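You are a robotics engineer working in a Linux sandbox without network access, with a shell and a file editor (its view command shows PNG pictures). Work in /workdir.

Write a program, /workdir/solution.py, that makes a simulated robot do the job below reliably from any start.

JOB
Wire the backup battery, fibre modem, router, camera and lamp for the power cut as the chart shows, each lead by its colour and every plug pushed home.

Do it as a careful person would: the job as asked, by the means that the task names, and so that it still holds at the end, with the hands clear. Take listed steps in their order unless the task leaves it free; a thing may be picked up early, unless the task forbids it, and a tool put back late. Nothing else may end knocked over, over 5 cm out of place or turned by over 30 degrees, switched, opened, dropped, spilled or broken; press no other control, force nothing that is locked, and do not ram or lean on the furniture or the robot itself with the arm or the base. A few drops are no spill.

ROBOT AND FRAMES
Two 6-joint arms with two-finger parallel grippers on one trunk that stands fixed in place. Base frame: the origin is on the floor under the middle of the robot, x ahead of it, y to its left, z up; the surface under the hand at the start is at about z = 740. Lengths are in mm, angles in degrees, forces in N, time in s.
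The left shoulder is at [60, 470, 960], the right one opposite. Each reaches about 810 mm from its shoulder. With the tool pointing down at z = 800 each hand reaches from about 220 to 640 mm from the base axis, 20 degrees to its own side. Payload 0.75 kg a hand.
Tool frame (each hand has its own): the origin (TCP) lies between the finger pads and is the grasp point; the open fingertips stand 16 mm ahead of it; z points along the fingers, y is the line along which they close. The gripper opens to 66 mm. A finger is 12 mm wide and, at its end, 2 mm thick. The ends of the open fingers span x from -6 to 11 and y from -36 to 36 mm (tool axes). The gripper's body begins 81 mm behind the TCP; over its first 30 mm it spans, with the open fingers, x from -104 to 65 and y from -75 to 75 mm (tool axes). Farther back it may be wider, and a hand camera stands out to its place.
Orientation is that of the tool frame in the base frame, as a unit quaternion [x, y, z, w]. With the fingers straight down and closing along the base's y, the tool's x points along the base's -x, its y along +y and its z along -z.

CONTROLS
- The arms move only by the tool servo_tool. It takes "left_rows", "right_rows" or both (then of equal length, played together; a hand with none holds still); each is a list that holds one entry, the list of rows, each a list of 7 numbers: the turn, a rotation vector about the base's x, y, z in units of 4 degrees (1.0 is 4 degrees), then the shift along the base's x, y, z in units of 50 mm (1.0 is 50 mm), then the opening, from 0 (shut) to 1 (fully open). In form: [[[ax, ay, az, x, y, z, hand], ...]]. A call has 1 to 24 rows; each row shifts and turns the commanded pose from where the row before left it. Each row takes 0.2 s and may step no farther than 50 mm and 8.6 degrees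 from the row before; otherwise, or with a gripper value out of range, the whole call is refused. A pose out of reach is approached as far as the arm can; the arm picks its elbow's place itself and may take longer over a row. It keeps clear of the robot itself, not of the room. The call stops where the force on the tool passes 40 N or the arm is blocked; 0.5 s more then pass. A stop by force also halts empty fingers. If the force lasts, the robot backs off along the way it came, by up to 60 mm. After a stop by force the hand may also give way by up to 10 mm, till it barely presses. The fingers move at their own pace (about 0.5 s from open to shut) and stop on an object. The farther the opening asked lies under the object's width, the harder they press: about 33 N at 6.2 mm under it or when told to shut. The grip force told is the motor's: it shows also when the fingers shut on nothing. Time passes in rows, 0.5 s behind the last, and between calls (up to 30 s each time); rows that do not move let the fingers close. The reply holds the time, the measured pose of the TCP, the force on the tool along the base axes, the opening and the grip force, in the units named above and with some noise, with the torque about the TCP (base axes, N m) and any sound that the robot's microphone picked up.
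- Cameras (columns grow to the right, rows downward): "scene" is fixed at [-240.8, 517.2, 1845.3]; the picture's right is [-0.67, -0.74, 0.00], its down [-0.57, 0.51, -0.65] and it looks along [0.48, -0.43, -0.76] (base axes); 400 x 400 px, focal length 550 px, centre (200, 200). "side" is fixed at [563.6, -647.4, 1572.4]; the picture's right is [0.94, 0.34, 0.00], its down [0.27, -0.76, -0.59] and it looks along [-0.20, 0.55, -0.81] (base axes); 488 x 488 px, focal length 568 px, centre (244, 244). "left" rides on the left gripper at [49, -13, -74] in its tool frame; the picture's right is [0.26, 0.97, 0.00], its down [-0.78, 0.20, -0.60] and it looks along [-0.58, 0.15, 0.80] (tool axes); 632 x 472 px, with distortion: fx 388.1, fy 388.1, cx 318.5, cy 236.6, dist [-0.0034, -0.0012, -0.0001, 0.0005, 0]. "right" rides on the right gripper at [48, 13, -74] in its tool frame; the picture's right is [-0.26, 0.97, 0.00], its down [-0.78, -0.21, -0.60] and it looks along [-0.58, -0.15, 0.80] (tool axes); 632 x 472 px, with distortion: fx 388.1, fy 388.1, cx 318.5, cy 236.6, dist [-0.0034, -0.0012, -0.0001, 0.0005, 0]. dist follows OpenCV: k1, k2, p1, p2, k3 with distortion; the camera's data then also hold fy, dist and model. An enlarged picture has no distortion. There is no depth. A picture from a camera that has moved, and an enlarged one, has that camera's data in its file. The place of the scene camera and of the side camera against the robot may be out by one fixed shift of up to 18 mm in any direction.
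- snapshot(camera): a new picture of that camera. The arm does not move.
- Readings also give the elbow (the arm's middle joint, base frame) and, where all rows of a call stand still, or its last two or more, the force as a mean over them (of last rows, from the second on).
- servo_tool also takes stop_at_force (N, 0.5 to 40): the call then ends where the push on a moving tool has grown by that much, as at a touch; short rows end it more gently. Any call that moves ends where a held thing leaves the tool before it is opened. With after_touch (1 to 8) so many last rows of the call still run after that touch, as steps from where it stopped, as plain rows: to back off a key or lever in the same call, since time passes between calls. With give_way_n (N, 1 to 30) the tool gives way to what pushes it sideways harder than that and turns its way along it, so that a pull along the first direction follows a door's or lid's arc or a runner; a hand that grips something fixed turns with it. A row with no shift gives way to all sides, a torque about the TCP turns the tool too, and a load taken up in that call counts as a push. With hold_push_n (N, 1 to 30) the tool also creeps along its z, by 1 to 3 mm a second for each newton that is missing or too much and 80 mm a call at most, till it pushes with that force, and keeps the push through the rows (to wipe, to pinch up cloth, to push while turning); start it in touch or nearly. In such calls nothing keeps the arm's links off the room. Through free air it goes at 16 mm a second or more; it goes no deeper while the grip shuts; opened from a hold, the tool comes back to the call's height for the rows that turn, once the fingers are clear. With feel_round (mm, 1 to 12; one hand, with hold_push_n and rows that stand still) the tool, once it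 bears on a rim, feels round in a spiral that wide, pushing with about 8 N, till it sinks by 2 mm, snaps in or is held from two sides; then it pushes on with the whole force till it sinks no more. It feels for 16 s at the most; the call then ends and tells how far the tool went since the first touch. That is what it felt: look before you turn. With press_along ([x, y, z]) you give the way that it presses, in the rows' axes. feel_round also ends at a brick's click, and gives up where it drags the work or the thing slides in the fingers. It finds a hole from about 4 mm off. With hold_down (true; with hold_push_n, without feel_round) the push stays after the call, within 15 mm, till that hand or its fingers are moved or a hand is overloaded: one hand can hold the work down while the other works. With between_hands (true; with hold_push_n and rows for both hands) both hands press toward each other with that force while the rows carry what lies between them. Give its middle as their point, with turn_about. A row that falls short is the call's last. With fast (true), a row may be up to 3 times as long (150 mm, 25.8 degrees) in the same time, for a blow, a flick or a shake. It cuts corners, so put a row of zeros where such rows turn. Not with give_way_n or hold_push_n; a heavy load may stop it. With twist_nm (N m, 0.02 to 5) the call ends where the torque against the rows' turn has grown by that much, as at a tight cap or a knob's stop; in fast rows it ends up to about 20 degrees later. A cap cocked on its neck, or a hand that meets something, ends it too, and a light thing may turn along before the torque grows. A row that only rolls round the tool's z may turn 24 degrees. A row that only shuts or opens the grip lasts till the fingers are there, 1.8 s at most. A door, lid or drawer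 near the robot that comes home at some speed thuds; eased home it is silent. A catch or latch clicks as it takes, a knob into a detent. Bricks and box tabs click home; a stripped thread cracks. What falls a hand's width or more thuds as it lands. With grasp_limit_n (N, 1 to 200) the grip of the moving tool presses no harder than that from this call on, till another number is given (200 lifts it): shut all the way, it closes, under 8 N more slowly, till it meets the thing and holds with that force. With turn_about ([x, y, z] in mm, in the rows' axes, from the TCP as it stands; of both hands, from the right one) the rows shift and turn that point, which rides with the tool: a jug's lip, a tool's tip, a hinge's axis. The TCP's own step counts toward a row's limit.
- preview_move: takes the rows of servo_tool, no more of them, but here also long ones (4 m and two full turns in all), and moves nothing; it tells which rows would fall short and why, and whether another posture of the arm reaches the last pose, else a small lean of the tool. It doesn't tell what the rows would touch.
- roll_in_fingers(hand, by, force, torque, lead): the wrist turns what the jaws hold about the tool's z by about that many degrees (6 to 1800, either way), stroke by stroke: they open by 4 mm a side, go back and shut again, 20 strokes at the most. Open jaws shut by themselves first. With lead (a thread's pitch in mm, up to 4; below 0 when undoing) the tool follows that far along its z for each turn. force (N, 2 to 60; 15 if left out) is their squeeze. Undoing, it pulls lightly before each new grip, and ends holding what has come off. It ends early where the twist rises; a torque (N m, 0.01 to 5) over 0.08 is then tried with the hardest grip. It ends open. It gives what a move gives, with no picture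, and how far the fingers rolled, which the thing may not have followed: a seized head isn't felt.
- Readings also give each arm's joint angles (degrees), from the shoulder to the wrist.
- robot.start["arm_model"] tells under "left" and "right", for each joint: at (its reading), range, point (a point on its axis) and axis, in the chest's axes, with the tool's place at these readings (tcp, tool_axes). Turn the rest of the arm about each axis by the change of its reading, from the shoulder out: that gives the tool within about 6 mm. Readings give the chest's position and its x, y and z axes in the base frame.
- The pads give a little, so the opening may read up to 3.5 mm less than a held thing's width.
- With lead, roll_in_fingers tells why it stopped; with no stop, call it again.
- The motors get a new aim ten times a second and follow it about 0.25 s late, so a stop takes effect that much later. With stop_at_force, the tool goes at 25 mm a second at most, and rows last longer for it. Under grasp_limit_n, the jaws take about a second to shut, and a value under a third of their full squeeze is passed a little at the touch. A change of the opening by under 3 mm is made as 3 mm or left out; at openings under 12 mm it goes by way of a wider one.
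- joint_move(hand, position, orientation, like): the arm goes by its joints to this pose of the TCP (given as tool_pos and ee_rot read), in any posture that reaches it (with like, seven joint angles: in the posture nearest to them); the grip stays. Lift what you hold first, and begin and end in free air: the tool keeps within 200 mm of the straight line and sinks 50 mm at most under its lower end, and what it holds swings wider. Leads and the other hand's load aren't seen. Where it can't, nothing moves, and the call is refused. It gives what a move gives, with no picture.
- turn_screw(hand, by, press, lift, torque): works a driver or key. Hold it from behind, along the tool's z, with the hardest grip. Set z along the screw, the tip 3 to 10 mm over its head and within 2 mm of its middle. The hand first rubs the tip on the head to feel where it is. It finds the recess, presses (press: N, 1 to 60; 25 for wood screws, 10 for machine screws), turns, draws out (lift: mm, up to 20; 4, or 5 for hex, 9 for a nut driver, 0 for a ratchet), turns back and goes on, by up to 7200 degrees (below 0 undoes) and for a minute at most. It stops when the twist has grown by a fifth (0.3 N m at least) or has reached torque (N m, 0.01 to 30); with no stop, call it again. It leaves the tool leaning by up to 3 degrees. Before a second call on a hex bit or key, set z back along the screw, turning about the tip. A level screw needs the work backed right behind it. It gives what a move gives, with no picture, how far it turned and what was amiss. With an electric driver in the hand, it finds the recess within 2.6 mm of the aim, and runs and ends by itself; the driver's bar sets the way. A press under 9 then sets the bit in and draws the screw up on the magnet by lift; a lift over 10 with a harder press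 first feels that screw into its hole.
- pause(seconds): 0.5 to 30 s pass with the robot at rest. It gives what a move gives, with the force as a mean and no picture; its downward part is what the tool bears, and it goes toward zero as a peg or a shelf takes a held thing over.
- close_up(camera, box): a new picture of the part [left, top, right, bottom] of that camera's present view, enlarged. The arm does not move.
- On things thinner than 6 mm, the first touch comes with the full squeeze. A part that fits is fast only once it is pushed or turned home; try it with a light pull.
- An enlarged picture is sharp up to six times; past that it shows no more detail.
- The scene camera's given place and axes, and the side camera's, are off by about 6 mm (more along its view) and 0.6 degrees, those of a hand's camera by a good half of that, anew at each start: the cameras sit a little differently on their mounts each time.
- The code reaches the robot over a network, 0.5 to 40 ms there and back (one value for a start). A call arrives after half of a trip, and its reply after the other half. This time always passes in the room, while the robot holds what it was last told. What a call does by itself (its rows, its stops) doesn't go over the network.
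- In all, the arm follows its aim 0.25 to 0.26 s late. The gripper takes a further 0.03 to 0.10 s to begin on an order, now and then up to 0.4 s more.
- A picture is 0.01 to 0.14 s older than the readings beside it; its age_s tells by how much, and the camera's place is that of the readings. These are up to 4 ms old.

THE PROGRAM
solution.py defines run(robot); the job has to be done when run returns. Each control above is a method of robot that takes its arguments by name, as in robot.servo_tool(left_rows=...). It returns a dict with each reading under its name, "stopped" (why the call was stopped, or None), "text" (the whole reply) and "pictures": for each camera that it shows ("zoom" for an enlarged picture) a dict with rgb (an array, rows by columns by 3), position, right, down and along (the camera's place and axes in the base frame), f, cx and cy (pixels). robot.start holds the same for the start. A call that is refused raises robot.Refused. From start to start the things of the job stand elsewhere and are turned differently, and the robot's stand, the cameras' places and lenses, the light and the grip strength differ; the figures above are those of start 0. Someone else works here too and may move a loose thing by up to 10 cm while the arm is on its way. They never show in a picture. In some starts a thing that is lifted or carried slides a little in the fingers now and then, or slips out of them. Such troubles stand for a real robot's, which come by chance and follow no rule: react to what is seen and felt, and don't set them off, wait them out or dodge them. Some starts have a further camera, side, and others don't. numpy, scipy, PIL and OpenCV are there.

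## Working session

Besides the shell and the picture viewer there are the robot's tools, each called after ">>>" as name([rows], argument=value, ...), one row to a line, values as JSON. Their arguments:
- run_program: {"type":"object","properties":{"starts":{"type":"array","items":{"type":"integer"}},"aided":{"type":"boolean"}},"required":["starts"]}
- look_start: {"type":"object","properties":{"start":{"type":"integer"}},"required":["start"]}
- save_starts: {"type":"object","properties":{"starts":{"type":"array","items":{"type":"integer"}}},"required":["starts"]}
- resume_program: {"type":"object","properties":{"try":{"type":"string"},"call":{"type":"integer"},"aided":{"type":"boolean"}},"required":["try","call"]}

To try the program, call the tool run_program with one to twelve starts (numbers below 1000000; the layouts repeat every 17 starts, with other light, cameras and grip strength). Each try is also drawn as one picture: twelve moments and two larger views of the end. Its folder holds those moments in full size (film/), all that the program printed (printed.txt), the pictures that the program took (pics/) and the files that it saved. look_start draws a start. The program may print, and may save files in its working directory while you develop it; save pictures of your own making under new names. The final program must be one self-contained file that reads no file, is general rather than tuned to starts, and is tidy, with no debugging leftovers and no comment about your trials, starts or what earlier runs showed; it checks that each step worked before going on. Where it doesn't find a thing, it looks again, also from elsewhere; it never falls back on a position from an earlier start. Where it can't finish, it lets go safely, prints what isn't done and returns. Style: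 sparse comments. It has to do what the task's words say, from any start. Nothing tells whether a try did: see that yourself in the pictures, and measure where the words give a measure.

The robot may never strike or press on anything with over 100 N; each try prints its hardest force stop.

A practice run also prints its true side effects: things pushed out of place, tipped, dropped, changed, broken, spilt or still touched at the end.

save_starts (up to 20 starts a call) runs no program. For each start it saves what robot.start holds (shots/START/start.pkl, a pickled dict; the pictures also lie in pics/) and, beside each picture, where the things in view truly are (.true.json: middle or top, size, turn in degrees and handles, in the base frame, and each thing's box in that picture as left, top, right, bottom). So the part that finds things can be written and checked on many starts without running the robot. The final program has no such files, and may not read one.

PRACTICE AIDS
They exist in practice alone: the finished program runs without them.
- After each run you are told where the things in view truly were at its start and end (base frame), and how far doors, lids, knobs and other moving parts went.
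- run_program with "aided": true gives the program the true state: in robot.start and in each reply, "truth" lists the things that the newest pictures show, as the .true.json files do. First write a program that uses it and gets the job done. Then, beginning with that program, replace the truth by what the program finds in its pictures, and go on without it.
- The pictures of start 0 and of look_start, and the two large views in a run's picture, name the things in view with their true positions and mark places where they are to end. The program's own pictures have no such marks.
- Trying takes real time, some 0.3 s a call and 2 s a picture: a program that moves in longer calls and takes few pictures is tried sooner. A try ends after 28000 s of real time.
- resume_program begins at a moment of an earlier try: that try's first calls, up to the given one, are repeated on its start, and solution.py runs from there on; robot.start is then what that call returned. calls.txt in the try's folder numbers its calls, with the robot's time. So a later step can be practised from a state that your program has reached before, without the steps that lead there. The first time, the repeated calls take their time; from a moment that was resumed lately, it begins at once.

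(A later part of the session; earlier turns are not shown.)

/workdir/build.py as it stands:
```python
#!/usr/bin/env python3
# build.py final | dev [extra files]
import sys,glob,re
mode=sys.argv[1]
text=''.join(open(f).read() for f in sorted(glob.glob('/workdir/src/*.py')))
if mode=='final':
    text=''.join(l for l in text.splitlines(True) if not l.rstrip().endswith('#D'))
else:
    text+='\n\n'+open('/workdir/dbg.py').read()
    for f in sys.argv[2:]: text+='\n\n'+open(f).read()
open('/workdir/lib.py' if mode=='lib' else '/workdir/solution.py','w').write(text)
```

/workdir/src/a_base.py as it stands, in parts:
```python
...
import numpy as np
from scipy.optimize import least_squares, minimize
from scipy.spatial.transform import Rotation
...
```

```bash
cd /workdir && cp -r src src_old11 && sed -i 's/from scipy.optimize import least_squares, minimize/from scipy.optimize import least_squares/' src/a_base.py && ./build.py final && python3 -c "import solution; print('ok')" && wc solution.py && sed -n 1,520p solution.py
```

```text
ok
 1786 11898 96548 solution.py
"""Wires the backup battery, fibre modem, router, camera and lamp as the chart shows.

Lengths are in mm. Board frame: the origin is on the table under the middle of the
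devices' front faces, x leads into the sockets, y runs left along the board, z is up.
"""
import itertools
from collections import Counter, namedtuple

import cv2
import numpy as np
from scipy.optimize import least_squares
from scipy.spatial.transform import Rotation

UP = np.array([0., 0., 1.])
NOMINAL_TABLE = 740.
SOCKET_HEIGHT = 40.

# y of the middle, width, depth, height, and the grey of the case and of its lettering
Device = namedtuple('Device', 'y width depth height shade ink')
DEVICES = {
    'FIBRE': Device(318, 100, 80, 68, .95, 0),
    'ROUTER': Device(158, 155, 100, 68, .12, 1),
    'BACKUP': Device(-42, 195, 105, 91, .55, 1),
    'CAMERA': Device(-217, 94, 75, 68, .95, 0),
    'LAMP': Device(-335, 70, 70, 68, .75, 0),
}
Socket = namedtuple('Socket', 'device label y kind colour')
SOCKETS = [
    Socket('FIBRE', 'LAN', 23, 'network', 'yellow'),
    Socket('FIBRE', '9V', -23, 'barrel', 'red'),
    Socket('ROUTER', 'WAN', 46, 'network', 'yellow'),
    Socket('ROUTER', '12V', 0, 'barrel', 'black'),
    Socket('ROUTER', 'LAN', -46, 'network', 'blue'),
    Socket('BACKUP', '9V', 69, 'barrel', 'red'),
    Socket('BACKUP', '12V', 23, 'barrel', 'black'),
    Socket('BACKUP', 'USB A', -23, 'usb-a', 'white'),
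    Socket('BACKUP', 'USB B', -69, 'usb-a', 'green'),
    Socket('CAMERA', 'LAN', 23, 'network', 'blue'),
    Socket('CAMERA', '5V', -23, 'usb-c', 'white'),
    Socket('LAMP', '5V', 0, 'usb-c', 'green'),
]
# body and metal tip as length, width, height; the socket's mouth as width, height
Kind = namedtuple('Kind', 'body tip mouth round')
KINDS = {
    'network': Kind((23, 14, 12), (14, 11.7, 8), (12.7, 9), False),
    'barrel': Kind((24, 12, 12), (10, 5.5, 5.5), (6.5, 6.5), True),
    'usb-a': Kind((23, 17, 10), (10, 12, 4.5), (13, 5.5), False),
    'usb-c': Kind((21, 13, 9), (7, 8.3, 2.6), (9.3, 3.6), False),
}
LEAD_LENGTHS = {'yellow': 390, 'red': 522, 'black': 429, 'blue': 558, 'white': 426, 'green': 475}


def place_of(socket):
    return DEVICES[socket.device].y + socket.y


def mate_of(socket):
    return next(other for other in SOCKETS if other.colour == socket.colour and other != socket)


class Trouble(Exception):
    """A step did not work."""


def turn(vector):
    return Rotation.from_rotvec(vector).as_matrix()


def turn_between(start, end):
    return Rotation.from_matrix(end @ start.T).as_rotvec()


def turn_about(axis, angle):
    x, y, z = axis
    cross = np.array([[0, -z, y], [z, 0, -x], [-y, x, 0]])
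    return np.eye(3) + np.sin(angle) * cross + (1 - np.cos(angle)) * cross @ cross


def angle_about(axis, a, b):
    return np.arctan2(np.linalg.det([axis, a, b]), a @ b - (axis @ a) * (axis @ b))


def heading(yaw, pitch=0., roll=0.):
    """Axes whose x points toward yaw, raised by pitch, and rolled about the level line (degrees)."""
    yaw, pitch, roll = np.radians([yaw, pitch, roll])
    return turn_about(UP, yaw) @ turn_about((1, 0, 0), roll) @ turn_about((0, 1, 0), -pitch)


def hand_axes(yaw, pitch, roll=0.):
    """Fingers down, then raised toward yaw by pitch; the camera looks toward yaw."""
    return heading(yaw, pitch, roll) * [-1, 1, -1]


def folded(roll):
    """A roll within 90 degrees either way; a plug looks the same after half a turn."""
    return (roll + 90) % 180 - 90


def unit(vector):
    return np.asarray(vector) / np.linalg.norm(vector)


class Pose:
    def __init__(self, p, R):
        self.p, self.R = np.asarray(p, float), R

    def __matmul__(self, other):
        return Pose(self(other.p), self.R @ other.R)

    def __call__(self, points):
        return np.asarray(points) @ self.R.T + self.p

    def local(self, points):
        return (np.asarray(points) - self.p) @ self.R

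    def inverse(self):
        return Pose(-self.p @ self.R, self.R.T)

    def shifted(self, step):
        return Pose(self.p + step, self.R)

    def varied(self, change):
        """Shifted along and turned about its own axes (mm, degrees)."""
        return self @ Pose(change[:3], turn(np.radians(change[3:])))

    def toward(self, other, share):
        return Pose(self.p + share * (other.p - self.p), turn(share * turn_between(self.R, other.R)) @ self.R)

    @property
    def yaw(self):
        return np.degrees(np.arctan2(self.R[1, 0], self.R[0, 0]))


JOINTS = [0, 1, 3, 4, 5, 6]
FRICTION = np.radians([.25, .55, .4, .15, .08, .3])
STIFFNESS = np.array([64., 280, 260, 45, 120, 10])
USUAL_SAG, SAG_SPREAD = np.radians([[0, .6, -.9, 0, 0, 0], [1, 1.8, 3.5, 2.7, 2.5, 3.3]])
FULL_OPENING = 66.
MOST_LAG = 68.
# how large the errors tend to be: joint offsets, joint flex under weight, the camera's shift and turn, the shoulder's shift
ARM_ERRORS = np.r_[[3.] * 6, [.001, .3, .3, .5, .5, .001], [6.] * 3, [.4] * 3, [1.5] * 3]


class Arm:
    """One arm, commanded in joint space so that offsets, sag and friction can be made up for."""

    def __init__(self, robot, side):
        self.robot, self.side = robot, side
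        self.sign = 1 if side == 'left' else -1
        start = robot.start
        model, chest = start['arm_model'][side], np.array(start['chest position'])
        self.zero = np.radians(model['at'])[JOINTS]
        self.limits = np.radians(model['range'])[JOINTS]
        self.points = np.array(model['point'])[JOINTS] + chest
        self.axes = np.array([unit(model['axis'][j]) for j in JOINTS])
        self.tool_zero = Pose(model['tcp'] + chest, Rotation.from_matrix(np.array(model['tool_axes']).T).as_matrix())
        self.heard_snap = self.heard_pop = self.stopped = False
        self.read(start)
        picture = start['pictures'][side]
        axes = Rotation.from_matrix(np.transpose([picture[name] for name in ('right', 'down', 'along')])).as_matrix()
        self.rated_mount = self.chain(self.q)[0].inverse() @ Pose(picture['position'], axes)
        self.lens, self.picture_size = lens_of(picture), np.array(picture['rgb'].shape[1::-1])
        self.set_errors(np.zeros(len(ARM_ERRORS)))
        self.command, self.sag, self.opening = self.q.copy(), np.zeros(6), min(self.width, FULL_OPENING)
        self.load = np.zeros((0, 3))

    def set_errors(self, errors):
        self.errors, self.offset, self.flex = errors, np.radians(errors[:6]), np.radians(errors[6:12]) / 300
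        self.mount, self.shoulder_shift = self.rated_mount.varied(errors[12:18]), errors[18:]

    def chain(self, q):
        """The tool's pose and Jacobian."""
        R, t, axes, points = np.eye(3), np.zeros(3), [], []
        for axis, point, angle in zip(self.axes, self.points, q - self.zero):
            axes.append(R @ axis)
            points.append(R @ point + t)
            R = R @ turn_about(axis, angle)
            t = points[-1] - R @ point
        tool = Pose(t, R) @ self.tool_zero
        return tool, np.vstack([np.cross(axes, tool.p - points).T, np.transpose(axes)])

    def solve(self, pose):
        """Joint readings that put the tool at a pose, with the wrist bent down if it can be; None if out of reach."""
        a, (shoulder, elbow, wrist) = self.axes, self.points[[1, 2, 4]]
        reach = pose(self.tool_zero.local(wrist)) - shoulder - self.shoulder_shift
        upper, fore, fingers = shoulder - elbow, wrist - elbow, self.tool_zero.R[:, 2]
        cosine = (upper @ upper + fore @ fore - reach @ reach) / (2 * np.linalg.norm(upper) * np.linalg.norm(fore))
        if abs(cosine) > .995:
            return None
        bend, along = angle_about(a[2], upper, fore), a[3] * np.sign(a[3] @ fore)
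        t0 = angle_about(a[0], wrist - shoulder, reach)
        t2 = np.sign(bend) * np.arccos(cosine) - bend
        t1 = angle_about(a[1], turn_about(a[2], t2) @ fore - upper, turn_about(a[0], -t0) @ reach)
        rest = (turn_about(a[0], t0) @ turn_about(a[1], t1) @ turn_about(a[2], t2)).T @ pose.R @ self.tool_zero.R.T
        tilt = angle_about(a[4], along, fingers)
        for way in (np.sign(tilt), -np.sign(tilt)):
            t4 = way * np.arccos(np.clip(along @ rest @ fingers, -1, 1)) - tilt
            t3 = angle_about(a[3], turn_about(a[4], t4) @ fingers, rest @ fingers)
            t5 = angle_about(a[5], a[4], (turn_about(a[3], t3) @ turn_about(a[4], t4)).T @ rest @ a[4])
            q = (self.zero + [t0, t1, t2, t3, t4, t5] - self.offset + np.pi) % (2 * np.pi) - np.pi
            if abs(q[3]) < np.radians(140):
                return q

    def slack(self, pose):
        """How many degrees a pose keeps from the joints' limits and from a straight elbow or wrist."""
        q = self.solve(pose)
        if q is None:
            return -90.
        room = np.degrees(np.minimum(q - self.limits[:, 0], self.limits[:, 1] - q))
        _, _, elbow, twist, wrist, _ = np.degrees(q)
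        if wrist < 0:
            return min(room.min() - 2, 166 - elbow, -5 - wrist, wrist + 35, 40 - abs(twist), 3)
        return min(room.min() - 2, 158 - elbow, elbow - 20, wrist - 6, 140 - abs(twist))

    def long_way_round(self, start, end):
        """Whether the wrist's limit makes it turn against the short way between two poses."""
        ends = self.solve(start), self.solve(end)
        if any(q is None for q in ends):
            return True
        halfway = self.chain(sum(ends) / 2)[0]
        return np.linalg.norm(turn_between(halfway.R, start.toward(end, .5).R)) > np.pi / 2

    def read(self, reply):
        q = np.radians(reply[self.side + '_joint angles'])[JOINTS]
        tool, jacobian = self.chain(q)
        told = Rotation.from_quat(reply[self.side + '_ee_rot']).as_matrix()
        weight = np.repeat([1 / .08, 1 / .0007], 3)
        miss = np.r_[reply[self.side + '_tool_pos'] - tool.p, turn_between(tool.R, told)] * weight
        self.q = q + np.linalg.lstsq(np.vstack([jacobian * weight[:, None], np.eye(6) / .001]), np.r_[miss, np.zeros(6)])[0]
        sounds = reply.get('text', '').partition('heard:')[2]
        self.force, self.width = np.array(reply[self.side + '_wrist_force']), reply[self.side + '_gripper_width']
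        self.heard_snap |= 'snap' in sounds
        self.heard_pop |= 'pop' in sounds

    def tool(self, q=None, levers=None):
        """Where the tool truly is at these joint readings."""
        q = self.q if q is None else q
        levers = self.chain(q)[1][2] if levers is None else levers
        return self.chain(q + self.offset + self.flex * levers)[0].shifted(self.shoulder_shift)

    def joints_for(self, pose):
        q = self.solve(pose)
        if q is None:
            raise Trouble('a pose is out of reach')
        tool, jacobian = self.tool(q), self.chain(q + self.offset)[1]
        return q + np.linalg.lstsq(jacobian, np.r_[pose.p - tool.p, turn_between(tool.R, pose.R)], rcond=1e-5)[0]

    def between(self, start, end, step):
        """Joint angles after start up to end, in steps that fit a row."""
        a, b = self.chain(start)[0], self.chain(end)[0]
        count = int(1 + max(np.linalg.norm(b.p - a.p) / step, np.degrees(np.abs(end - start).sum()) / 16,
                            np.degrees(np.linalg.norm(turn_between(a.R, b.R))) / 6.5))
        return [start + (end - start) * k / count for k in range(1, count + 1)]

    def route(self, poses, step=35., q=None):
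        """A joint path along straight lines through the poses; awkward stretches are bridged by the joints."""
        path = [self.q if q is None else q]
        start = self.tool(path[0])
        for pose in poses:
            count = int(1 + max(np.linalg.norm(pose.p - start.p) / step, np.linalg.norm(turn_between(start.R, pose.R)) / .11))
            stops = [start.toward(pose, k / count) for k in range(1, count)]
            stops, last = [self.joints_for(stop) for stop in stops if self.slack(stop) > 0], self.joints_for(pose)
            for stop in [stop for stop in stops if np.sign(path[-1][4]) == np.sign(stop[4]) == np.sign(last[4])] + [last]:
                path += self.between(path[-1], stop, step * 1.2)
            start = pose
        return path

    def send(self, commands):
        """Plays joint commands as rows; raises Trouble if the arm was held up."""
        commands = [q for a, b in zip([self.command] + commands, commands) for q in self.between(a, b, 45)]
        for first in range(0, len(commands), 24):
            batch = commands[first:first + 24]
            poses = [self.chain(q)[0] for q in [self.command] + batch]
            rows = np.array([[*np.degrees(turn_between(a.R, b.R)) / 4, *(b.p - a.p) / 50, self.opening / FULL_OPENING]
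                             for a, b in zip(poses, poses[1:])])
            reply = self.robot.servo_tool(**{self.side + '_rows': [rows.round(9).tolist()]})
            self.read(reply)
            self.command = batch[-1]
            if reply['stopped'] or 'out of reach' in reply['text']:
                self.sag = USUAL_SAG + np.clip(self.sag - USUAL_SAG, -SAG_SPREAD / 3, SAG_SPREAD / 3)
                self.command, self.stopped = self.q + self.sag, True
                raise Trouble(f'the {self.side} arm was held up: {reply["stopped"] or "out of reach"}')

    def handy(self, pose):
        """Whether a pose is in reach without the wrist swinging round."""
        q = self.solve(pose)
        return q is not None and np.abs(q - self.q).max() < np.radians(100)

    def move(self, *poses, step=35.):
        if not all(map(self.handy, poses)):
            raise Trouble(f'the {self.side} wrist would have to swing round')
        self.follow(self.route(poses, step))

    def follow(self, path):
        """Leads each joint by its friction the way it turns, and learns how far it sags."""
        lead, commands = self.command - self.q - self.sag, []
        for before, q in zip(path, path[1:]):
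            way = np.sign(q - before) * (np.abs(q - before) > FRICTION * .05)
            lead = np.where(way, way * FRICTION, lead)
            commands.append(q + self.sag + lead)
        if len(commands) == 1:
            commands.insert(0, (self.command + commands[0]) / 2)
        self.send(commands + commands[-1:])
        moved = (self.q - path[0]) * np.sign(lead) > np.radians([.05, .05, .05, .15, .15, .2])
        self.sag = np.where(moved | (np.abs(self.q - path[0]) > .02), self.command - self.q - lead, self.sag)

    def resync(self):
        """A stop leaves the command only roughly known; in free air a move by the joints sets it exactly."""
        if self.stopped:
            self.command = self.q + USUAL_SAG
            pose, like = self.chain(self.command)[0], np.insert(np.degrees(self.command), 2, 0)
            self.read(self.robot.joint_move(hand=self.side, position=pose.p.tolist(), like=like.tolist(),
                                            orientation=Rotation.from_matrix(pose.R).as_quat().tolist()))
            self.sag, self.stopped = self.command - self.q, False

    def nudge(self, step):
        """Shifts the command without turning it; the arm follows turns only in coarse steps."""
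        goal, q = self.chain(self.command)[0].shifted(step), self.command
        for _ in range(4):
            tool, jacobian = self.chain(q)
            q = q + np.linalg.solve(jacobian, np.r_[goal.p - tool.p, turn_between(tool.R, goal.R)])
        self.send([q, q])

    def glide(self, point, target, direction, distances):
        """Steers a point on the tool along a line, stopping at these distances from a target. Returns the error across."""
        for distance in distances:
            error = target - self.tool()(point)
            ahead = error @ direction
            advance = np.clip(ahead - distance, .3, 2.2 + .6 * max(distance, 0))
            self.nudge(direction * advance + .7 * (error - ahead * direction))
        return np.linalg.norm(np.cross(target - self.tool()(point), direction))

    def bend(self, point, direction, force):
        """How far to command the joints beyond their place to press along a direction through a point on the tool.
        What the soft first joint cannot give is made up by a slight side load."""
        tool, jacobian = self.chain(self.q + self.offset)
        levers = jacobian[:3].T + np.cross(jacobian[3:].T, tool.R @ point)
        straight, sideways = (levers @ way / 1000 / STIFFNESS for way in (direction * force, np.cross(UP, direction)))
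        most = MOST_LAG / max(np.linalg.norm(levers[0]), 610)
        return straight - sideways * (straight[0] - np.clip(straight[0], -most, most)) / sideways[0]

    def grip(self, opening):
        self.opening = min(opening, FULL_OPENING)
        self.send([self.command] * 3)

    def look(self):
        return View(self, self.robot.snapshot(camera=self.side)['pictures'][self.side])

    def zoom(self, points):
        """An enlarged picture that holds the points."""
        size = self.picture_size
        pixels = project(self.lens, (self.tool() @ self.mount).local(points))
        share = np.clip((np.ptp(pixels, axis=0) / size).max(), 1 / 6, 1)
        corner = np.clip((pixels.min(0) + pixels.max(0) - share * size) / 2, 0, (1 - share) * size)
        box = np.r_[corner, corner + share * size].round(1).tolist()
        return View(self, self.robot.close_up(camera=self.side, box=box)['pictures']['zoom'])

    def aim(self, target, distance, axes, row=0.):
        """The tool pose from which the camera sees the target; row is its angle above the picture's middle."""
        ray = self.mount.R @ unit([0, np.tan(np.radians(row)), 1])
        return Pose(target - axes @ (self.mount.p + ray * distance), axes)


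FINGER_OUTLINE = np.array([(-1.3, 0, 15.6), (8.4, 0, 15.6), (-1.3, 1.4, 15.6), (8.4, 1.4, 15.6),
                           (-27, 6.5, -58), (-27, 20, -58), (23, 2.5, -58), (23, 34.5, -58), (0, 30, -72)])
Lens = namedtuple('Lens', 'focal centre dist')


def lens_of(picture):
    return Lens(np.array([picture['f'], picture.get('fy', picture['f'])]),
                np.array([picture['cx'], picture['cy']]) - .5, np.array(picture.get('dist', np.zeros(5))))


def project(lens, points):
    k1, k2, p1, p2, k3 = lens.dist
    depth = np.maximum(points[..., 2], 1)
    x, y = points[..., 0] / depth, points[..., 1] / depth
    r2 = np.minimum(x * x + y * y, 3)
    gain = 1 + r2 * (k1 + r2 * (k2 + r2 * k3))
    bent = np.stack([x * gain + 2 * p1 * x * y + p2 * (r2 + 2 * x * x), y * gain + 2 * p2 * x * y + p1 * (r2 + 2 * y * y)], -1)
    return bent * lens.focal + lens.centre


def like_wood(rgb):
    red, green, blue = np.moveaxis(rgb + 8., -1, 0)
    return (red > 1.3 * green) & (red < 2.3 * green) & (green > 1.25 * blue)


class View:
    """A hand camera's picture with the joint readings that it was taken at."""

    def __init__(self, arm, picture):
        self.arm, self.q, self.rgb = arm, arm.q.copy(), np.ascontiguousarray(picture['rgb'])
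        self.lens, self.width, self.levers = lens_of(picture), arm.width, arm.chain(self.q)[1][2]
        self.grey = cv2.cvtColor(self.rgb, cv2.COLOR_RGB2GRAY).astype(np.float32)
        self.wood = np.median(np.r_[self.rgb[like_wood(self.rgb), 0], 80.])
        self.update()

    def update(self):
        self.tool = self.arm.tool(self.q, self.levers)
        self.camera = self.tool @ self.arm.mount

    def pixels(self, points):
        return project(self.lens, self.camera.local(points))

    def sample(self, image, points, outside=0):
        where = self.pixels(points).astype(np.float32)
        return cv2.remap(image, where, None, cv2.INTER_LINEAR, borderValue=outside)

    def scale(self, point, direction):
        """Pixels per mm along a direction."""
        return np.linalg.norm(self.pixels(point + direction) - self.pixels(point))

    def finger_mask(self, margin, sides=(1, -1)):
        """The pixels that the fingers cover, with a margin in mm; side 1 is the finger next to the camera."""
        mask = np.zeros(self.grey.shape, np.uint8)
        for side in sides:
            finger = (FINGER_OUTLINE[:, None] + corners((-margin, margin) * 3) + [0, self.width / 2, 0]).reshape(-1, 3)
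            pixels = project(self.lens._replace(dist=np.zeros(5)), self.arm.mount.local(finger * [1, -side * self.arm.sign, 1]))
            cv2.fillConvexPoly(mask, cv2.convexHull(pixels.round().astype(np.int32)), 1)
        return mask


LABEL_WIDTHS = {'LAN': 32.5, 'WAN': 37, '9V': 19, '12V': 28.5, '5V': 19, 'USB A': 36.5, 'USB B': 36.5}


def face_grid(face, left, right, top, bottom, scale):
    """Points on an upright plane, as the pixels of a picture seen from the front."""
    y, z = np.meshgrid(np.arange(left, right - 1e-6, -1 / scale), np.arange(top, bottom - 1e-6, -1 / scale))
    return face(np.stack([0 * y, y, z], -1))


def draw_socket(socket, scale, half_width, top, bottom):
    """What a socket and its label look like from the front."""
    device, kind, fine = DEVICES[socket.device], KINDS[socket.kind], 4
    grid = face_grid(Pose(np.zeros(3), np.eye(3)), half_width + 1, -half_width - 1, top + 1, bottom - 1, scale * fine)
    y, z = grid[..., 1], grid[..., 2]
    width, height = kind.mouth
    edge = np.hypot(y, z) - width / 2 if kind.round else np.maximum(abs(y) - width / 2, abs(z) - height / 2)
    image = np.select([edge < 0, edge < .8], [0, .9], device.shade)
    text = np.zeros((120, 500), np.uint8)
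    cv2.putText(text, socket.label, (20, 100), cv2.FONT_HERSHEY_SIMPLEX, 3, 1, 12)
    left, upper, columns, rows = cv2.boundingRect(text)
    column = left + columns * (.5 - y / LABEL_WIDTHS[socket.label])
    row = upper + rows * (.5 - (z - 17.5) / (8.8 if 'USB' in socket.label else 11.5))
    image[cv2.remap(text, column.astype(np.float32), row.astype(np.float32), cv2.INTER_NEAREST) > 0] = device.ink
    border = int(scale * fine)
    return cv2.GaussianBlur(image.astype(np.float32), (0, 0), fine * .4)[border:-border:fine, border:-border:fine]


def best_match(image, template):
    """The best correlation and its (column, row) to a fraction of a pixel."""
    scores = cv2.matchTemplate(image, template, cv2.TM_CCOEFF_NORMED)
    _, best, _, (column, row) = cv2.minMaxLoc(scores)
    if not (0 < column < scores.shape[1] - 1 and 0 < row < scores.shape[0] - 1):
        return 0., np.zeros(2)
    lines = scores[row, column - 1:column + 2], scores[row - 1:row + 2, column]
    return best, np.array([column, row]) + [(a - c) / (2 * min(a + c - 2 * b, -1e-9)) for a, b, c in lines]


def match_socket(view, socket, face, margin, likeness=.8):
    """Where a socket that is expected at the origin of face appears on that plane, or None."""
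    width, height = KINDS[socket.kind].mouth
    blur = [.7 / max(view.scale(face.p, face.R[:, k]), .01) for k in (1, 2)]
    if max(blur) > 1.6:
        return None
    with_label, mouth_alone = (20, 26, -8), (round(width / 2) + 3, round(height / 2) + 3, -round(height / 2) - 3)
    for box, reach, needed in [(with_label, margin, .62)] * (margin > 3) + [(mouth_alone, min(margin, 3), likeness)]:
        half, top, bottom = box
        template = cv2.GaussianBlur(draw_socket(socket, 4, *box), (0, 0), 4 * blur[0], sigmaY=4 * blur[1])
        image = view.sample(view.grey, face_grid(face, half + reach, -half - reach, top + reach, bottom - reach, 4))
        score, place = best_match(image, template)
        if score < needed:
            return None
        face = face.shifted(face.R @ [0, *(reach - place / 4)])
    return face.p


def search_devices(view):
    """Tries distances and slants for the router's and the battery's faces. Returns score, name and pose."""
    templates = {name: cv2.GaussianBlur(np.hstack([draw_socket(socket, 1, 23, 26, -8)[:, :-1] for socket in SOCKETS
                                                   if socket.device == name]), (0, 0), .8) for name in ('ROUTER', 'BACKUP')}
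    best, eye = (0, None, None), view.camera.p
    grain = np.random.default_rng(0).normal(0, 2, (121, 601)).astype(np.float32)
    for distance, yaw, roll in itertools.product(130 * 1.06 ** np.arange(20), (-9, -4.5, 0, 4.5, 9), (-8, -4, 0, 4, 8)):
        face = Pose([eye[0] + distance, eye[1], NOMINAL_TABLE + SOCKET_HEIGHT], heading(yaw, 0, roll))
        image = view.sample(view.grey, face_grid(face, 300, -300, 70, -50, 1)) + grain
        for name, template in templates.items():
            score, (column, row) = best_match(image, template)
            if score > best[0]:
                best = score, name, Pose(face([0, 300 - column - template.shape[1] / 2, 70 - row - 26]), face.R)
    return best


class Board:
    """The board's pose, found together with the errors of the arms from many sightings of its sockets."""

    def __init__(self, arms):
        self.arms, self.sightings, self.filled = arms, [], set()
        self.pose, self.state = None, np.zeros(5 + len(DEVICES))

    def set_state(self, state):
        """x, y, z, yaw and roll of the board, then each device's shift along it."""
        self.state = state
        self.pose = Pose(state[:3], heading(state[3], 0, state[4]))

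    def mouth(self, socket):
        y = place_of(socket) + self.state[5 + list(DEVICES).index(socket.device)]
        return Pose(self.pose([0, y, SOCKET_HEIGHT]), self.pose.R)

    def find(self, view):
        """Searches a picture for the router or the backup battery, with no knowledge of where they are."""
        score, name, face = search_devices(view)
        if score < .5:
            return False
        places = {socket: match_socket(view, socket, face.shifted(face.R[:, 1] * socket.y), 6, .68)
                  for socket in SOCKETS if socket.device == name}
        found = [(view, socket, view.pixels(place)) for socket, place in places.items() if place is not None]
        if len(found) < 3:
            return False
```

```bash
cd /workdir && sed -n 520,960p solution.py
```

```text
            return False
        if self.pose is None:
            self.set_state(np.r_[face([0, -DEVICES[name].y, -SOCKET_HEIGHT]), face.yaw, np.zeros(1 + len(DEVICES))])
        self.sightings += found
        self.adjust()
        return True

    def observe(self, view, margin):
        """Adds the sockets that a picture shows near where they are expected."""
        known = {socket for seen, socket, _ in self.sightings if seen is view}
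        for socket in SOCKETS:
            mouth = self.mouth(socket)
            inside = view.sample(np.ones_like(view.grey), mouth.p[None, None])[0, 0] > .9
            place = match_socket(view, socket, mouth, margin) if inside and socket not in known else None
            if place is not None:
                self.sightings.append((view, socket, view.pixels(place)))

    def adjust(self):
        views = list({id(view): view for view, _, _ in self.sightings}.values())
        groups = [[(SOCKETS.index(socket), pixel) for seen, socket, pixel in self.sightings if seen is view] for view in views]
        groups = [(np.array([index for index, _ in group]), np.array([pixel for _, pixel in group])) for group in groups]
        count = len(ARM_ERRORS)
        spread = np.r_[ARM_ERRORS, ARM_ERRORS, [1e4, 1e4, 3, 1e4, .15], [1.] * len(DEVICES)]
        usual = np.zeros(len(spread))
        usual[2 * count + 2] = NOMINAL_TABLE

        def apply(x):
            for k, arm in enumerate(self.arms):
                arm.set_errors(x[count * k:count * (k + 1)])
            self.set_state(x[2 * count:])
            for view in views:
                view.update()

        def misses(x):
            apply(x)
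            mouths = np.array([self.mouth(socket).p for socket in SOCKETS])
            errors = np.vstack([(view.pixels(mouths[index]) - pixels) * view.arm.lens.focal / view.lens.focal / .5
                                for view, (index, pixels) in zip(views, groups)])
            softened = errors / (1 + (errors ** 2).sum(1, keepdims=True) / 9) ** .25
            return np.r_[softened.ravel(), (x - usual) / spread]

        start = np.concatenate([arm.errors for arm in self.arms] + [self.state])
        fit = least_squares(misses, start, method='lm', xtol=1e-4, ftol=1e-3)
        apply(fit.x)


def device_boxes():
    boxes = [(0, device.depth, device.y - device.width / 2, device.y + device.width / 2, 0, device.height)
             for device in DEVICES.values()]
    router, camera, lamp = (DEVICES[name].y for name in ('ROUTER', 'CAMERA', 'LAMP'))
    return boxes + [(0, 115, -383, 383, 0, 26), (80, 100, router - 75, router + 75, 0, 130),
                    (16, 74, camera - 21, camera + 21, 0, 124), (17, 65, lamp - 23, lamp + 23, 145, 185),
                    (45, 65, lamp - 6, lamp + 6, 0, 160)]


# the devices, the chart behind them and the neighbouring work place, as x, y and z ranges in the board frame
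FIXED_BOXES = device_boxes() + [(120, 400, -300, 400, 0, 330), (-300, 400, -900, -490, 0, 260)]
ROBOT_BODY = (-400, 168, -700, 700, 0, 905)


def corners(box):
    return np.array(list(itertools.product(box[0:2], box[2:4], box[4:6])), float)


def wire_frame(vertices):
    """Points along the edges and across the faces of a body with eight corners."""
    steps = np.array([s for s in itertools.product(*[np.linspace(0, 1, 6)] * 3) if 0 in s or 1 in s])
    weights = np.array([np.prod(np.where(corner, steps, 1 - steps), 1) for corner in itertools.product((0, 1), repeat=3)])
    return weights.T @ np.asarray(vertices, float)


HAND_BODY = np.vstack([
    wire_frame(corners((-24, 24, -77, 77, -96, -69))), wire_frame(corners((38, 64, -25, 25, -93, -68))),
    wire_frame(corners((-38, 24, -26, 26, -225, -96))),
    wire_frame([(x, y, z) for (x, z) in ((-106, -98), (-116, -119), (-45, -117), (-70, -138)) for y in (-26, 26)])])
FINGER = np.vstack([wire_frame([(x, y, z) for z, xs, ys in pair for x in xs for y in ys]) for pair in (
    ((16, (-4, 6), (0, 2.5)), (-42, (-31, 33), (3, 24))), ((-42, (-31, 33), (3, 24)), (-69, (-22, 22), (4, 26))))])


def hand_points(opening):
    finger = FINGER + [0, opening / 2, 0]
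    return np.vstack([HAND_BODY, finger, finger * [1, -1, 1]])


def distance_to_boxes(points, boxes):
    boxes = np.asarray(boxes, float)
    roughly = np.maximum(boxes[:, 0::2] - points.max(0), points.min(0) - boxes[:, 1::2]).max(1)
    if roughly.min() > 40:
        return 40
    boxes = boxes[roughly <= 40]
    gaps = np.maximum(boxes[:, 0::2] - points[:, None], points[:, None] - boxes[:, 1::2])
    return min(40, (np.linalg.norm(np.maximum(gaps, 0), axis=2) + np.minimum(gaps.max(2), 0)).min())


def clearance(board, tool, opening, load=np.zeros((0, 3)), own=None):
    """How far a hand keeps from the devices, the plugs in all sockets but its own and the robot, and its body from the table."""
    boxes, points = list(FIXED_BOXES), tool(np.vstack([hand_points(opening), load]))
    for socket in board.filled - {own}:
        y = place_of(socket)
        boxes.append((-38, 0, y - 9, y + 9, SOCKET_HEIGHT - 7, SOCKET_HEIGHT + 6))
    local = board.pose.local(points)
    return min(distance_to_boxes(local, boxes), distance_to_boxes(points, [ROBOT_BODY]), local[:len(HAND_BODY), 2].min() + 6)


COLOURS = list(LEAD_LENGTHS)
UNSEEN, SHADED, BARE = -3, -2, -1
ROUNDING = 1.5
WOOD_TINT = np.float32([1, .58, .32])
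HELD_SPREAD = np.array([1.2, .4, .7, 2, 3, 1.5])
LYING_SPREAD = np.array([3, 3, 1.5, 3, 3, 8])
HOVER_SPREAD = np.array([2, 2, 2, 4, 5, 4])
SEATED_SPREAD = np.array([6, .8, .5, 1, 2, 3])
FIT_REACHES = (4, 2.5, 1.5, .8)
ZONE = (-278, -3, -500, 410)


def disc(radius):
    return cv2.getStructuringElement(cv2.MORPH_ELLIPSE, (2 * radius + 1,) * 2)


def zone_grid(height):
    x, y = np.meshgrid(np.arange(ZONE[0], ZONE[1]), np.arange(ZONE[2], ZONE[3]), indexing='ij')
    return np.stack([x, y, np.full(x.shape, height)], -1).astype(float)


def colourfulness(rgb, colour, wood):
    """Above zero where a pixel is more like a lead of that colour than like wood of that brightness."""
    red, green, blue = np.moveaxis(np.log(rgb + 8.), -1, 0)
    light = red - np.log(wood + 8.)
    if colour == 'black':
        return np.minimum(-light - .6, np.minimum(.5 + red - green, .5 + red - blue))
    if colour == 'white':
        return np.minimum(np.minimum(blue - red + .5, light - .1), np.minimum(.2 + red - green, .25 + red - blue))
    if colour == 'yellow':
        overexposed = rgb[..., 1] > 246
        return np.minimum(np.minimum(green - blue - np.where(overexposed, .2, .65), .29 - abs(red - green)), light + .1)
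    if colour == 'red':
        return np.minimum(red - green - 1, light + .4)
    return np.minimum(blue - red - .35, blue - green) if colour == 'blue' else np.minimum(green - red - .2, green - blue)


def label_table(view, board, most_slant=1.5):
    """A picture as a map of the table at 1 mm a cell: the index of a lead's colour, BARE or UNSEEN."""
    grid = board.pose(zone_grid(5))
    rgb = view.sample(view.rgb, grid).astype(np.float32)
    free = 1 - view.finger_mask(1.5)
    for socket in board.filled:
        around = board.mouth(socket)(corners((-34, 0, -11, 11, -8, 8)))
        if view.camera.local(around)[:, 2].min() > 20:
            cv2.fillConvexPoly(free, cv2.convexHull(view.pixels(around).round().astype(np.int32)), 0)
    free[:2] = free[-2:] = free[:, :2] = free[:, -2:] = 0
    ray = grid - view.camera.p
    seen = (view.sample(free, grid) > 0) & (np.linalg.norm(ray, axis=-1) < most_slant * -ray[..., 2])
    seen &= grid[..., 0] > ROBOT_BODY[1] + 15
    red = rgb[..., 0] + 8
    wooden, wood = (seen & like_wood(rgb)).astype(np.float32), np.full(red.shape, view.wood + 8, np.float32)
    for size in (30, 9):
        wooden *= red > .6 * wood
        wood = (cv2.GaussianBlur(red * wooden, (0, 0), size) + wood * .02) / (cv2.GaussianBlur(wooden, (0, 0), size) + .02)
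    scores = np.array([colourfulness(rgb, colour, wood - 8) for colour in COLOURS])
    labels = np.where(seen, np.where(scores.max(0) > 0, scores.argmax(0), BARE), UNSEEN).astype(np.int8)
    contrast, black = np.linalg.norm(rgb - wood[..., None] * WOOD_TINT, axis=-1), labels == COLOURS.index('black')
    brightness = rgb.max(-1)
    for index in range(len(COLOURS)):
        own = labels == index
        labels[own & ~black & (brightness < .42 * cv2.dilate(brightness * own, disc(4)))] = SHADED
        labels[own & (contrast < .5 * cv2.dilate(contrast * own, disc(2)))] = BARE
    distance = cv2.distanceTransform(((labels < 0) | black).astype(np.uint8), cv2.DIST_L2, 3)
    redness = np.where(black, red / (rgb[..., 2] + 8), 9).astype(np.float32)
    neutral = cv2.dilate(cv2.erode((redness < 1.8).astype(np.uint8), np.ones((2, 2))), disc(1)) > 0
    brown = cv2.erode(redness, disc(3)) > 2.3
    labels[black & ((distance < 4.5) & ~neutral | (distance < 11.5) & brown)] = SHADED
    return labels


def plug_template(kind, yaw, radius):
    """Weights for a plug seen from above, about the middle of its body: positive on it, negative around it."""
    length, width, _ = KINDS[kind].body
    x, y = np.mgrid[-radius:radius + 1, -radius:radius + 1]
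    along, across = np.moveaxis(np.stack([x, y], -1) @ heading(yaw)[:2, :2], -1, 0)
    behind = -along - length / 2
    body = (abs(along) < length / 2) & (abs(across) < width / 2 + .5)
    tail = (behind >= 0) & (behind < 16) & (abs(across) < np.where(behind < 10, 3, 2))
    around = (abs(across) < width / 2 + 7) & (along < length / 2 + 14) & (behind < 12) & ~body & ~tail
    around &= (along < 0) | (abs(across) > KINDS[kind].tip[1] / 2 + 1) | (along > length / 2 + KINDS[kind].tip[0] + 1)
    ahead = (along > length / 2 + 2) & (along < length / 2 + 16) & (abs(across) < 3)
    flanks = body & (abs(across) > 3)
    parts = (.75, flanks), (.25, tail), (-1, around), (-.1, ahead)
    return sum(weight * part / part.sum() for weight, part in parts).astype(np.float32)


# pose: at the body's front face, with x along the plug; roll: how far the plug is rolled about that x from lying flat
Plug = namedtuple('Plug', 'score colour kind pose roll', defaults=(0.,))


def height_of(plug):
    _, width, height = KINDS[plug.kind].body
    return width * abs(np.sin(np.radians(plug.roll))) + height * abs(np.cos(np.radians(plug.roll)))


def resting(plug, **changes):
    """A plug of another kind or roll in the same place on the table."""
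    other = plug._replace(**changes)
    return other._replace(pose=plug.pose.shifted(UP * (height_of(other) - height_of(plug)) / 2))


def find_plugs(labels, colour, board, radius=30):
    """The plugs of one colour on a map, best first."""
    own = labels == COLOURS.index(colour)
    doubtful = (labels == UNSEEN) | (labels >= 0) | ((labels == SHADED) & (colour == 'black'))
    evidence = np.pad(np.where(own, 1, .3 * doubtful).astype(np.float32), radius + 8, constant_values=.3)
    thick = cv2.morphologyEx(own.astype(np.uint8), cv2.MORPH_OPEN, disc(3))
    fullness = cv2.blur(thick.astype(np.float32), (13, 13))
    kinds, found = {socket.kind for socket in SOCKETS if socket.colour == colour}, []
    templates = {(kind, yaw): plug_template(kind, yaw, radius) for kind in kinds for yaw in range(-180, 180, 6)}
    for _ in range(12):
        row, column = np.unravel_index(fullness.argmax(), fullness.shape)
        if fullness[row, column] < .4:
            break
        cv2.circle(fullness, (int(column), int(row)), 14, 0, -1)
        patch = evidence[row:row + 2 * radius + 17, column:column + 2 * radius + 17]
        matches = {key: cv2.minMaxLoc(cv2.matchTemplate(patch, template, cv2.TM_CCORR)) for key, template in templates.items()}
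        (kind, yaw), (_, score, _, (right, down)) = max(matches.items(), key=lambda match: match[1][1])
        length, _, height = KINDS[kind].body
        middle = Pose([row + down - 8 + ZONE[0], column + right - 8 + ZONE[2], height / 2], heading(yaw))
        found.append(Plug(score, colour, kind, board.pose @ middle.shifted(middle.R[:, 0] * length / 2)))
    found.sort(key=lambda plug: -plug.score)
    return [plug for k, plug in enumerate(found) if plug.score > .5 and all(apart(plug, other) for other in found[:k])]


def apart(one, other):
    offset = other.pose.local(one.pose([-11, 0, 0])) + [11, 0, 0]
    return abs(offset[0]) > 19 or abs(offset[1]) > 10


def plug_parts(kind):
    """The vertices of a plug's body and of its boot; x points along the plug from the body's front face."""
    (length, width, height), rounding = KINDS[kind].body, ROUNDING
    angles = np.linspace(0, 2 * np.pi, 32, endpoint=False) + .01
    ring = np.c_[0 * angles, np.cos(angles), np.sin(angles)]
    core = (ring if KINDS[kind].round else np.sign(ring)) * [0, width / 2 - rounding, height / 2 - rounding]
    body = [core + rounding * np.cos(slope) * ring + [end + way * rounding * (np.sin(slope) - 1), 0, 0]
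            for end, way in ((0, 1), (-length, -1)) for slope in np.radians([0, 30, 60, 90])]
    return np.vstack(body), np.vstack([ring * 3.5 - [length, 0, 0], ring * 2.5 - [length + 10, 0, 0]])


def outline(view, pose, kind):
    """Points on a plug's visible outline, in its own frame, and the outward directions there in the picture."""
    parts = plug_parts(kind)
    pixels = [view.pixels(pose(part)).astype(np.float32) for part in parts]
    scale, points, normals = view.lens.focal[0] / view.camera.local(pose.p)[2], [], []
    for k, part in enumerate(parts):
        order = cv2.convexHull(pixels[k], returnPoints=False)[:, 0]
        order = np.r_[order, order[0]]
        steps = np.diff(pixels[k][order], axis=0)
        way = np.r_[0, np.cumsum(np.linalg.norm(steps, axis=1))]
        stops = np.arange(0, way[-1], .7 * scale)
        places = np.transpose([np.interp(stops, way, coordinate) for coordinate in part[order].T])
        tangents = steps[np.searchsorted(way, stops, 'right') - 1]
        other = cv2.convexHull(pixels[1 - k])
        free = np.array([cv2.pointPolygonTest(other, tuple(pixel), True) < -.8 * scale for pixel in view.pixels(pose(places))])
        free &= places[:, 0] > -KINDS[kind].body[0] - 9
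        points.append(places[free])
        normals.append(tangents[free, ::-1] * [1, -1])
    normals = np.vstack(normals)
    return np.vstack(points), normals / np.linalg.norm(normals, axis=1, keepdims=True), scale


def find_edges(view, pose, colour, kind, reach):
    """Looks across a plug's outline, up to reach mm, for the place where its colour ends."""
    points, normals, scale = outline(view, pose, kind)
    pixels, step = view.pixels(pose(points)), max(.08, .4 / scale)
    side = int(max(.5, 2 / scale) / step)
    offsets = np.arange(-int(reach / step) - side, int(reach / step) + side + 1) * step
    lines = (pixels[:, None] + normals[:, None] * offsets[:, None] * scale).astype(np.float32)
    fingers = view.finger_mask(.3, (1, -1) if colour == 'black' else (1,))
    hidden = cv2.remap(fingers, lines, None, cv2.INTER_NEAREST, borderValue=1)
    smooth = cv2.GaussianBlur(view.rgb.astype(np.float32), (0, 0), max(.7, .12 * scale))
    profiles = cv2.remap(smooth, lines, None, cv2.INTER_LINEAR)
    likeness = np.tanh(colourfulness(profiles, colour, view.wood) / .25)
    slope = np.linalg.norm(np.gradient(np.sqrt(profiles + 8), axis=1), axis=2)
    drop = likeness[:, :-2 * side] - likeness[:, 2 * side:]
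    drop[likeness[:, :-2 * side] < -.3] = 0
    merit = np.clip(drop, 0, .8) * slope[:, side:-side] * (1 - .5 * (offsets[side:-side] / reach) ** 2)
    rows, best = np.arange(len(points)), merit.argmax(1) + side
    visible = hidden[:, len(offsets) // 2] == 0
    found = visible & (drop[rows, best - side] > .35) & (hidden[rows, best] == 0)
    before, peak, after = (slope[rows, best + k] for k in (-1, 0, 1))
    shift = offsets[best] + step * np.clip((before - after) / (2 * np.minimum(before + after - 2 * peak, -1e-6)), -1, 1)
    return points[found], normals[found] / scale, (pixels + normals * shift[:, None] * scale)[found], visible.sum()


def fit_plug(views, plug, spread, reaches=FIT_REACHES, first_change=np.zeros(6)):
    """Fits a plug's outline in the pictures. Spread tells how well it is known beforehand (mm and degrees about its
    middle); the new score is the share of its outline that is seen in place."""
    middle, change = Pose([-KINDS[plug.kind].body[0] / 2, 0, 0], np.eye(3)), np.zeros(6)
    roll = Pose(np.zeros(3), heading(0, 0, plug.roll))

    def moved(change):
        return plug.pose @ middle.varied(first_change + change) @ middle.inverse()

    def gaps(change):
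        pose = moved(change) @ roll
        return [((view.pixels(pose(points)) - places) * normals).sum(1)
                for view, (points, normals, places, _) in zip(views, edges)]

    def misses(change):
        errors = np.concatenate(gaps(change)) / (.2 * reach)
        return np.r_[.5 * errors / np.sqrt(1 + errors ** 2), change / spread]

    for reach in reaches:
        edges = [find_edges(view, moved(change) @ roll, plug.colour, plug.kind, reach) for view in views]
        change = least_squares(misses, change, x_scale=spread, xtol=1e-3, ftol=1e-4).x
    score = min((abs(gap) < .45).sum() / max(edge[3], 20) for gap, edge in zip(gaps(change), edges))
    return plug._replace(score=score, pose=moved(change))


def fit_rolled(views, plug, spread, reaches):
    """Fits a plug on the table together with its roll."""
    if KINDS[plug.kind].round:
        return fit_plug(views, plug, spread, reaches)
    fitted = fit_plug(views, plug, np.r_[spread[:3], 4 if abs(plug.roll) < 10 else 12, spread[4:]], reaches)
    tilt = np.degrees(np.arctan2(*fitted.pose.R[2, 1:]))
    return fitted._replace(pose=fitted.pose.varied(np.r_[0, 0, 0, -tilt, 0, 0]), roll=folded(plug.roll + tilt))


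def fit_lying(view, plug, spread, reaches):
    """Fits a plug on the table. Unless it plainly lies flat, other rolls are tried, as their outlines are much alike."""
    best = fit_rolled([view], plug, spread, reaches)
    for roll in (0, 90, 40, -40):
        enough, margin = (.7, .15) if abs(best.roll) < ASKEW else (.92, .04)
        if best.score < enough and not KINDS[plug.kind].round and abs(folded(roll - plug.roll)) > 15:
            other = fit_rolled([view], resting(plug, roll=roll), spread, reaches)
            best = other if other.score > (max(best.score + margin, .55) if roll else best.score) else best
    return best


def fit_held(view, plug):
    """Fits a plug between the fingers, where it may sit askew or have slid."""
    best = plug._replace(score=-1)
    for shift, pitch in ((0, 0), (3, 0), (-3, 0), (0, 10), (0, -10)):
        if best.score < .9:
            other = fit_plug([view], best, HELD_SPREAD, (3, 2, 1.2, .8), np.array([shift, 0, 0, 0, pitch, 0]))
            best = other if other.score > best.score + .06 else best
    return best


# back: from the plug's front to the fingertips; rise: their height over its underside; flip: 180 to face the cable
Hold = namedtuple('Hold', 'back pitch roll rise flip play')
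# spot: where to lay the plug instead of plugging it in; foot: where to lay the far plug if the whole lead is lifted;
# release: the hold at the spot, which is rolled so that a tipped plug comes to lie flat
Plan = namedtuple('Plan', 'cost arm plug hold socket spot foot release', defaults=(None,) * 3)
FINGERTIP = np.array([3.5, 0, 16])
BOOT = 30
FIRM_HOLDS = [Hold(back, pitch, roll, .7, 0, play) for back in (12, 9, 16) for pitch in (25, 20, 30, 15, 35, 40, 45)
              for roll in (0, -10, 10) for play in (6, 3)]
PLAIN_HOLDS = [hold for hold in FIRM_HOLDS if (hold.back, hold.roll, hold.play) == (12, 0, 6)]
LOOSE_HOLDS = [Hold(back, pitch, roll, rise, flip, play)
               for back, rise in ((12, .7), (5, .7), (18, .7), (12, 4.3), (BOOT, .3), (42, 0)) for pitch in (10, -10, 30)
               for roll in (0, -15, 15, -30, 30) for flip in (0, 180) for play in (6, 3)
               if back != BOOT or (pitch > 0) == (flip == 0)]
ASKEW, TIPPED, MOST_ROLL = 12, 60, 45
REACH_ACROSS = 85
MOST_STRIKES = 4
CAUGHT = 80


def held_width(kind, hold):
    length, width, _ = KINDS[kind].body
    return width if hold.back < length + 3 else 6 if hold.back < length + 14 else 4


def opening_for(kind, hold):
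    return held_width(kind, hold) + 2 * hold.play


def on_body(hold):
    return hold.back < 25


def meets(plug, hold):
    """Whether the higher of two slanted fingers still meets the plug as they shut."""
    height, width = height_of(plug), held_width(plug.kind, hold)
    if on_body(hold) and abs(plug.roll) > ASKEW:
        return hold.play < 4 and hold.rise < 1 and abs(hold.roll) < 20
    return hold.rise + (width + hold.play) * abs(np.sin(np.radians(hold.roll))) < min(height, (height + width) / 2, 10) - 2.5


def righting(plug, hold):
    """The roll of the hand at which a tipped plug that it holds by the boot would be flat."""
    return folded(hold.roll + (plug.roll if hold.flip else -plug.roll))


def way_rolled(hold, roll):
    """Which way a held plug turns about its own axis as the hand goes to a roll."""
    return np.sign(roll - hold.roll) * (-1 if hold.flip else 1)


def grasp_pose(plug, hold):
    """The tool's pose for a hold on a plug that lies on the table; a hold on the body follows its slope and roll."""
    slope = np.degrees(np.arcsin(plug.pose.R[2, 0]))
    roll = np.clip(plug.roll, -MOST_ROLL, MOST_ROLL) * (abs(plug.roll) > ASKEW)
    way = on_body(hold) * (-1 if hold.flip else 1)
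    axes = hand_axes(plug.pose.yaw + hold.flip, hold.pitch + way * slope, hold.roll + way * roll)
    above = hold.rise + 5 * abs(axes[2, 0]) + opening_for(plug.kind, hold) / 2 * abs(axes[2, 1])
    return Pose(plug.pose([-hold.back, 0, 0]) + UP * (above - height_of(plug) / 2) - axes @ FINGERTIP, axes)


def nominal_in_hand(kind, hold):
    """A plug's pose in the tool's frame once the fingers have squared it."""
    plug = Plug(1, None, kind, Pose(np.zeros(3), np.eye(3)))
    return grasp_pose(plug, hold._replace(roll=0)).inverse()


def gate_pose(arm, mouth, in_hand):
    """The tool's pose before a socket from which the camera sees its mouth, and the held plug against the bare board."""
    behind, _, above = in_hand.local(arm.mount.p)
    rise = np.clip(75 * (above - 5) / -behind - 26, -5, 20)
    return (mouth @ in_hand.inverse()).shifted(mouth.R @ [-75, -17 * arm.sign, rise])


def backed_off(tool, distance):
    return tool.shifted(-tool.R[:, 2] * distance)


def cheapest(plans):
    return min(filter(None, plans), key=lambda plan: plan.cost, default=None)


def strip(pose, along, across):
    """Points on both sides of a pose's x axis, 1 mm apart unless the ranges give a step."""
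    x, y = np.meshgrid(np.arange(*along), np.r_[np.arange(*across), -np.arange(*across)], indexing='ij')
    return pose(np.stack([x, y, 0 * x], -1))


def pieces(mask, least_area):
    _, numbers, stats, _ = cv2.connectedComponentsWithStats(mask.astype(np.uint8))
    return numbers * (stats[numbers, cv2.CC_STAT_AREA] >= least_area)


class Planner:
```

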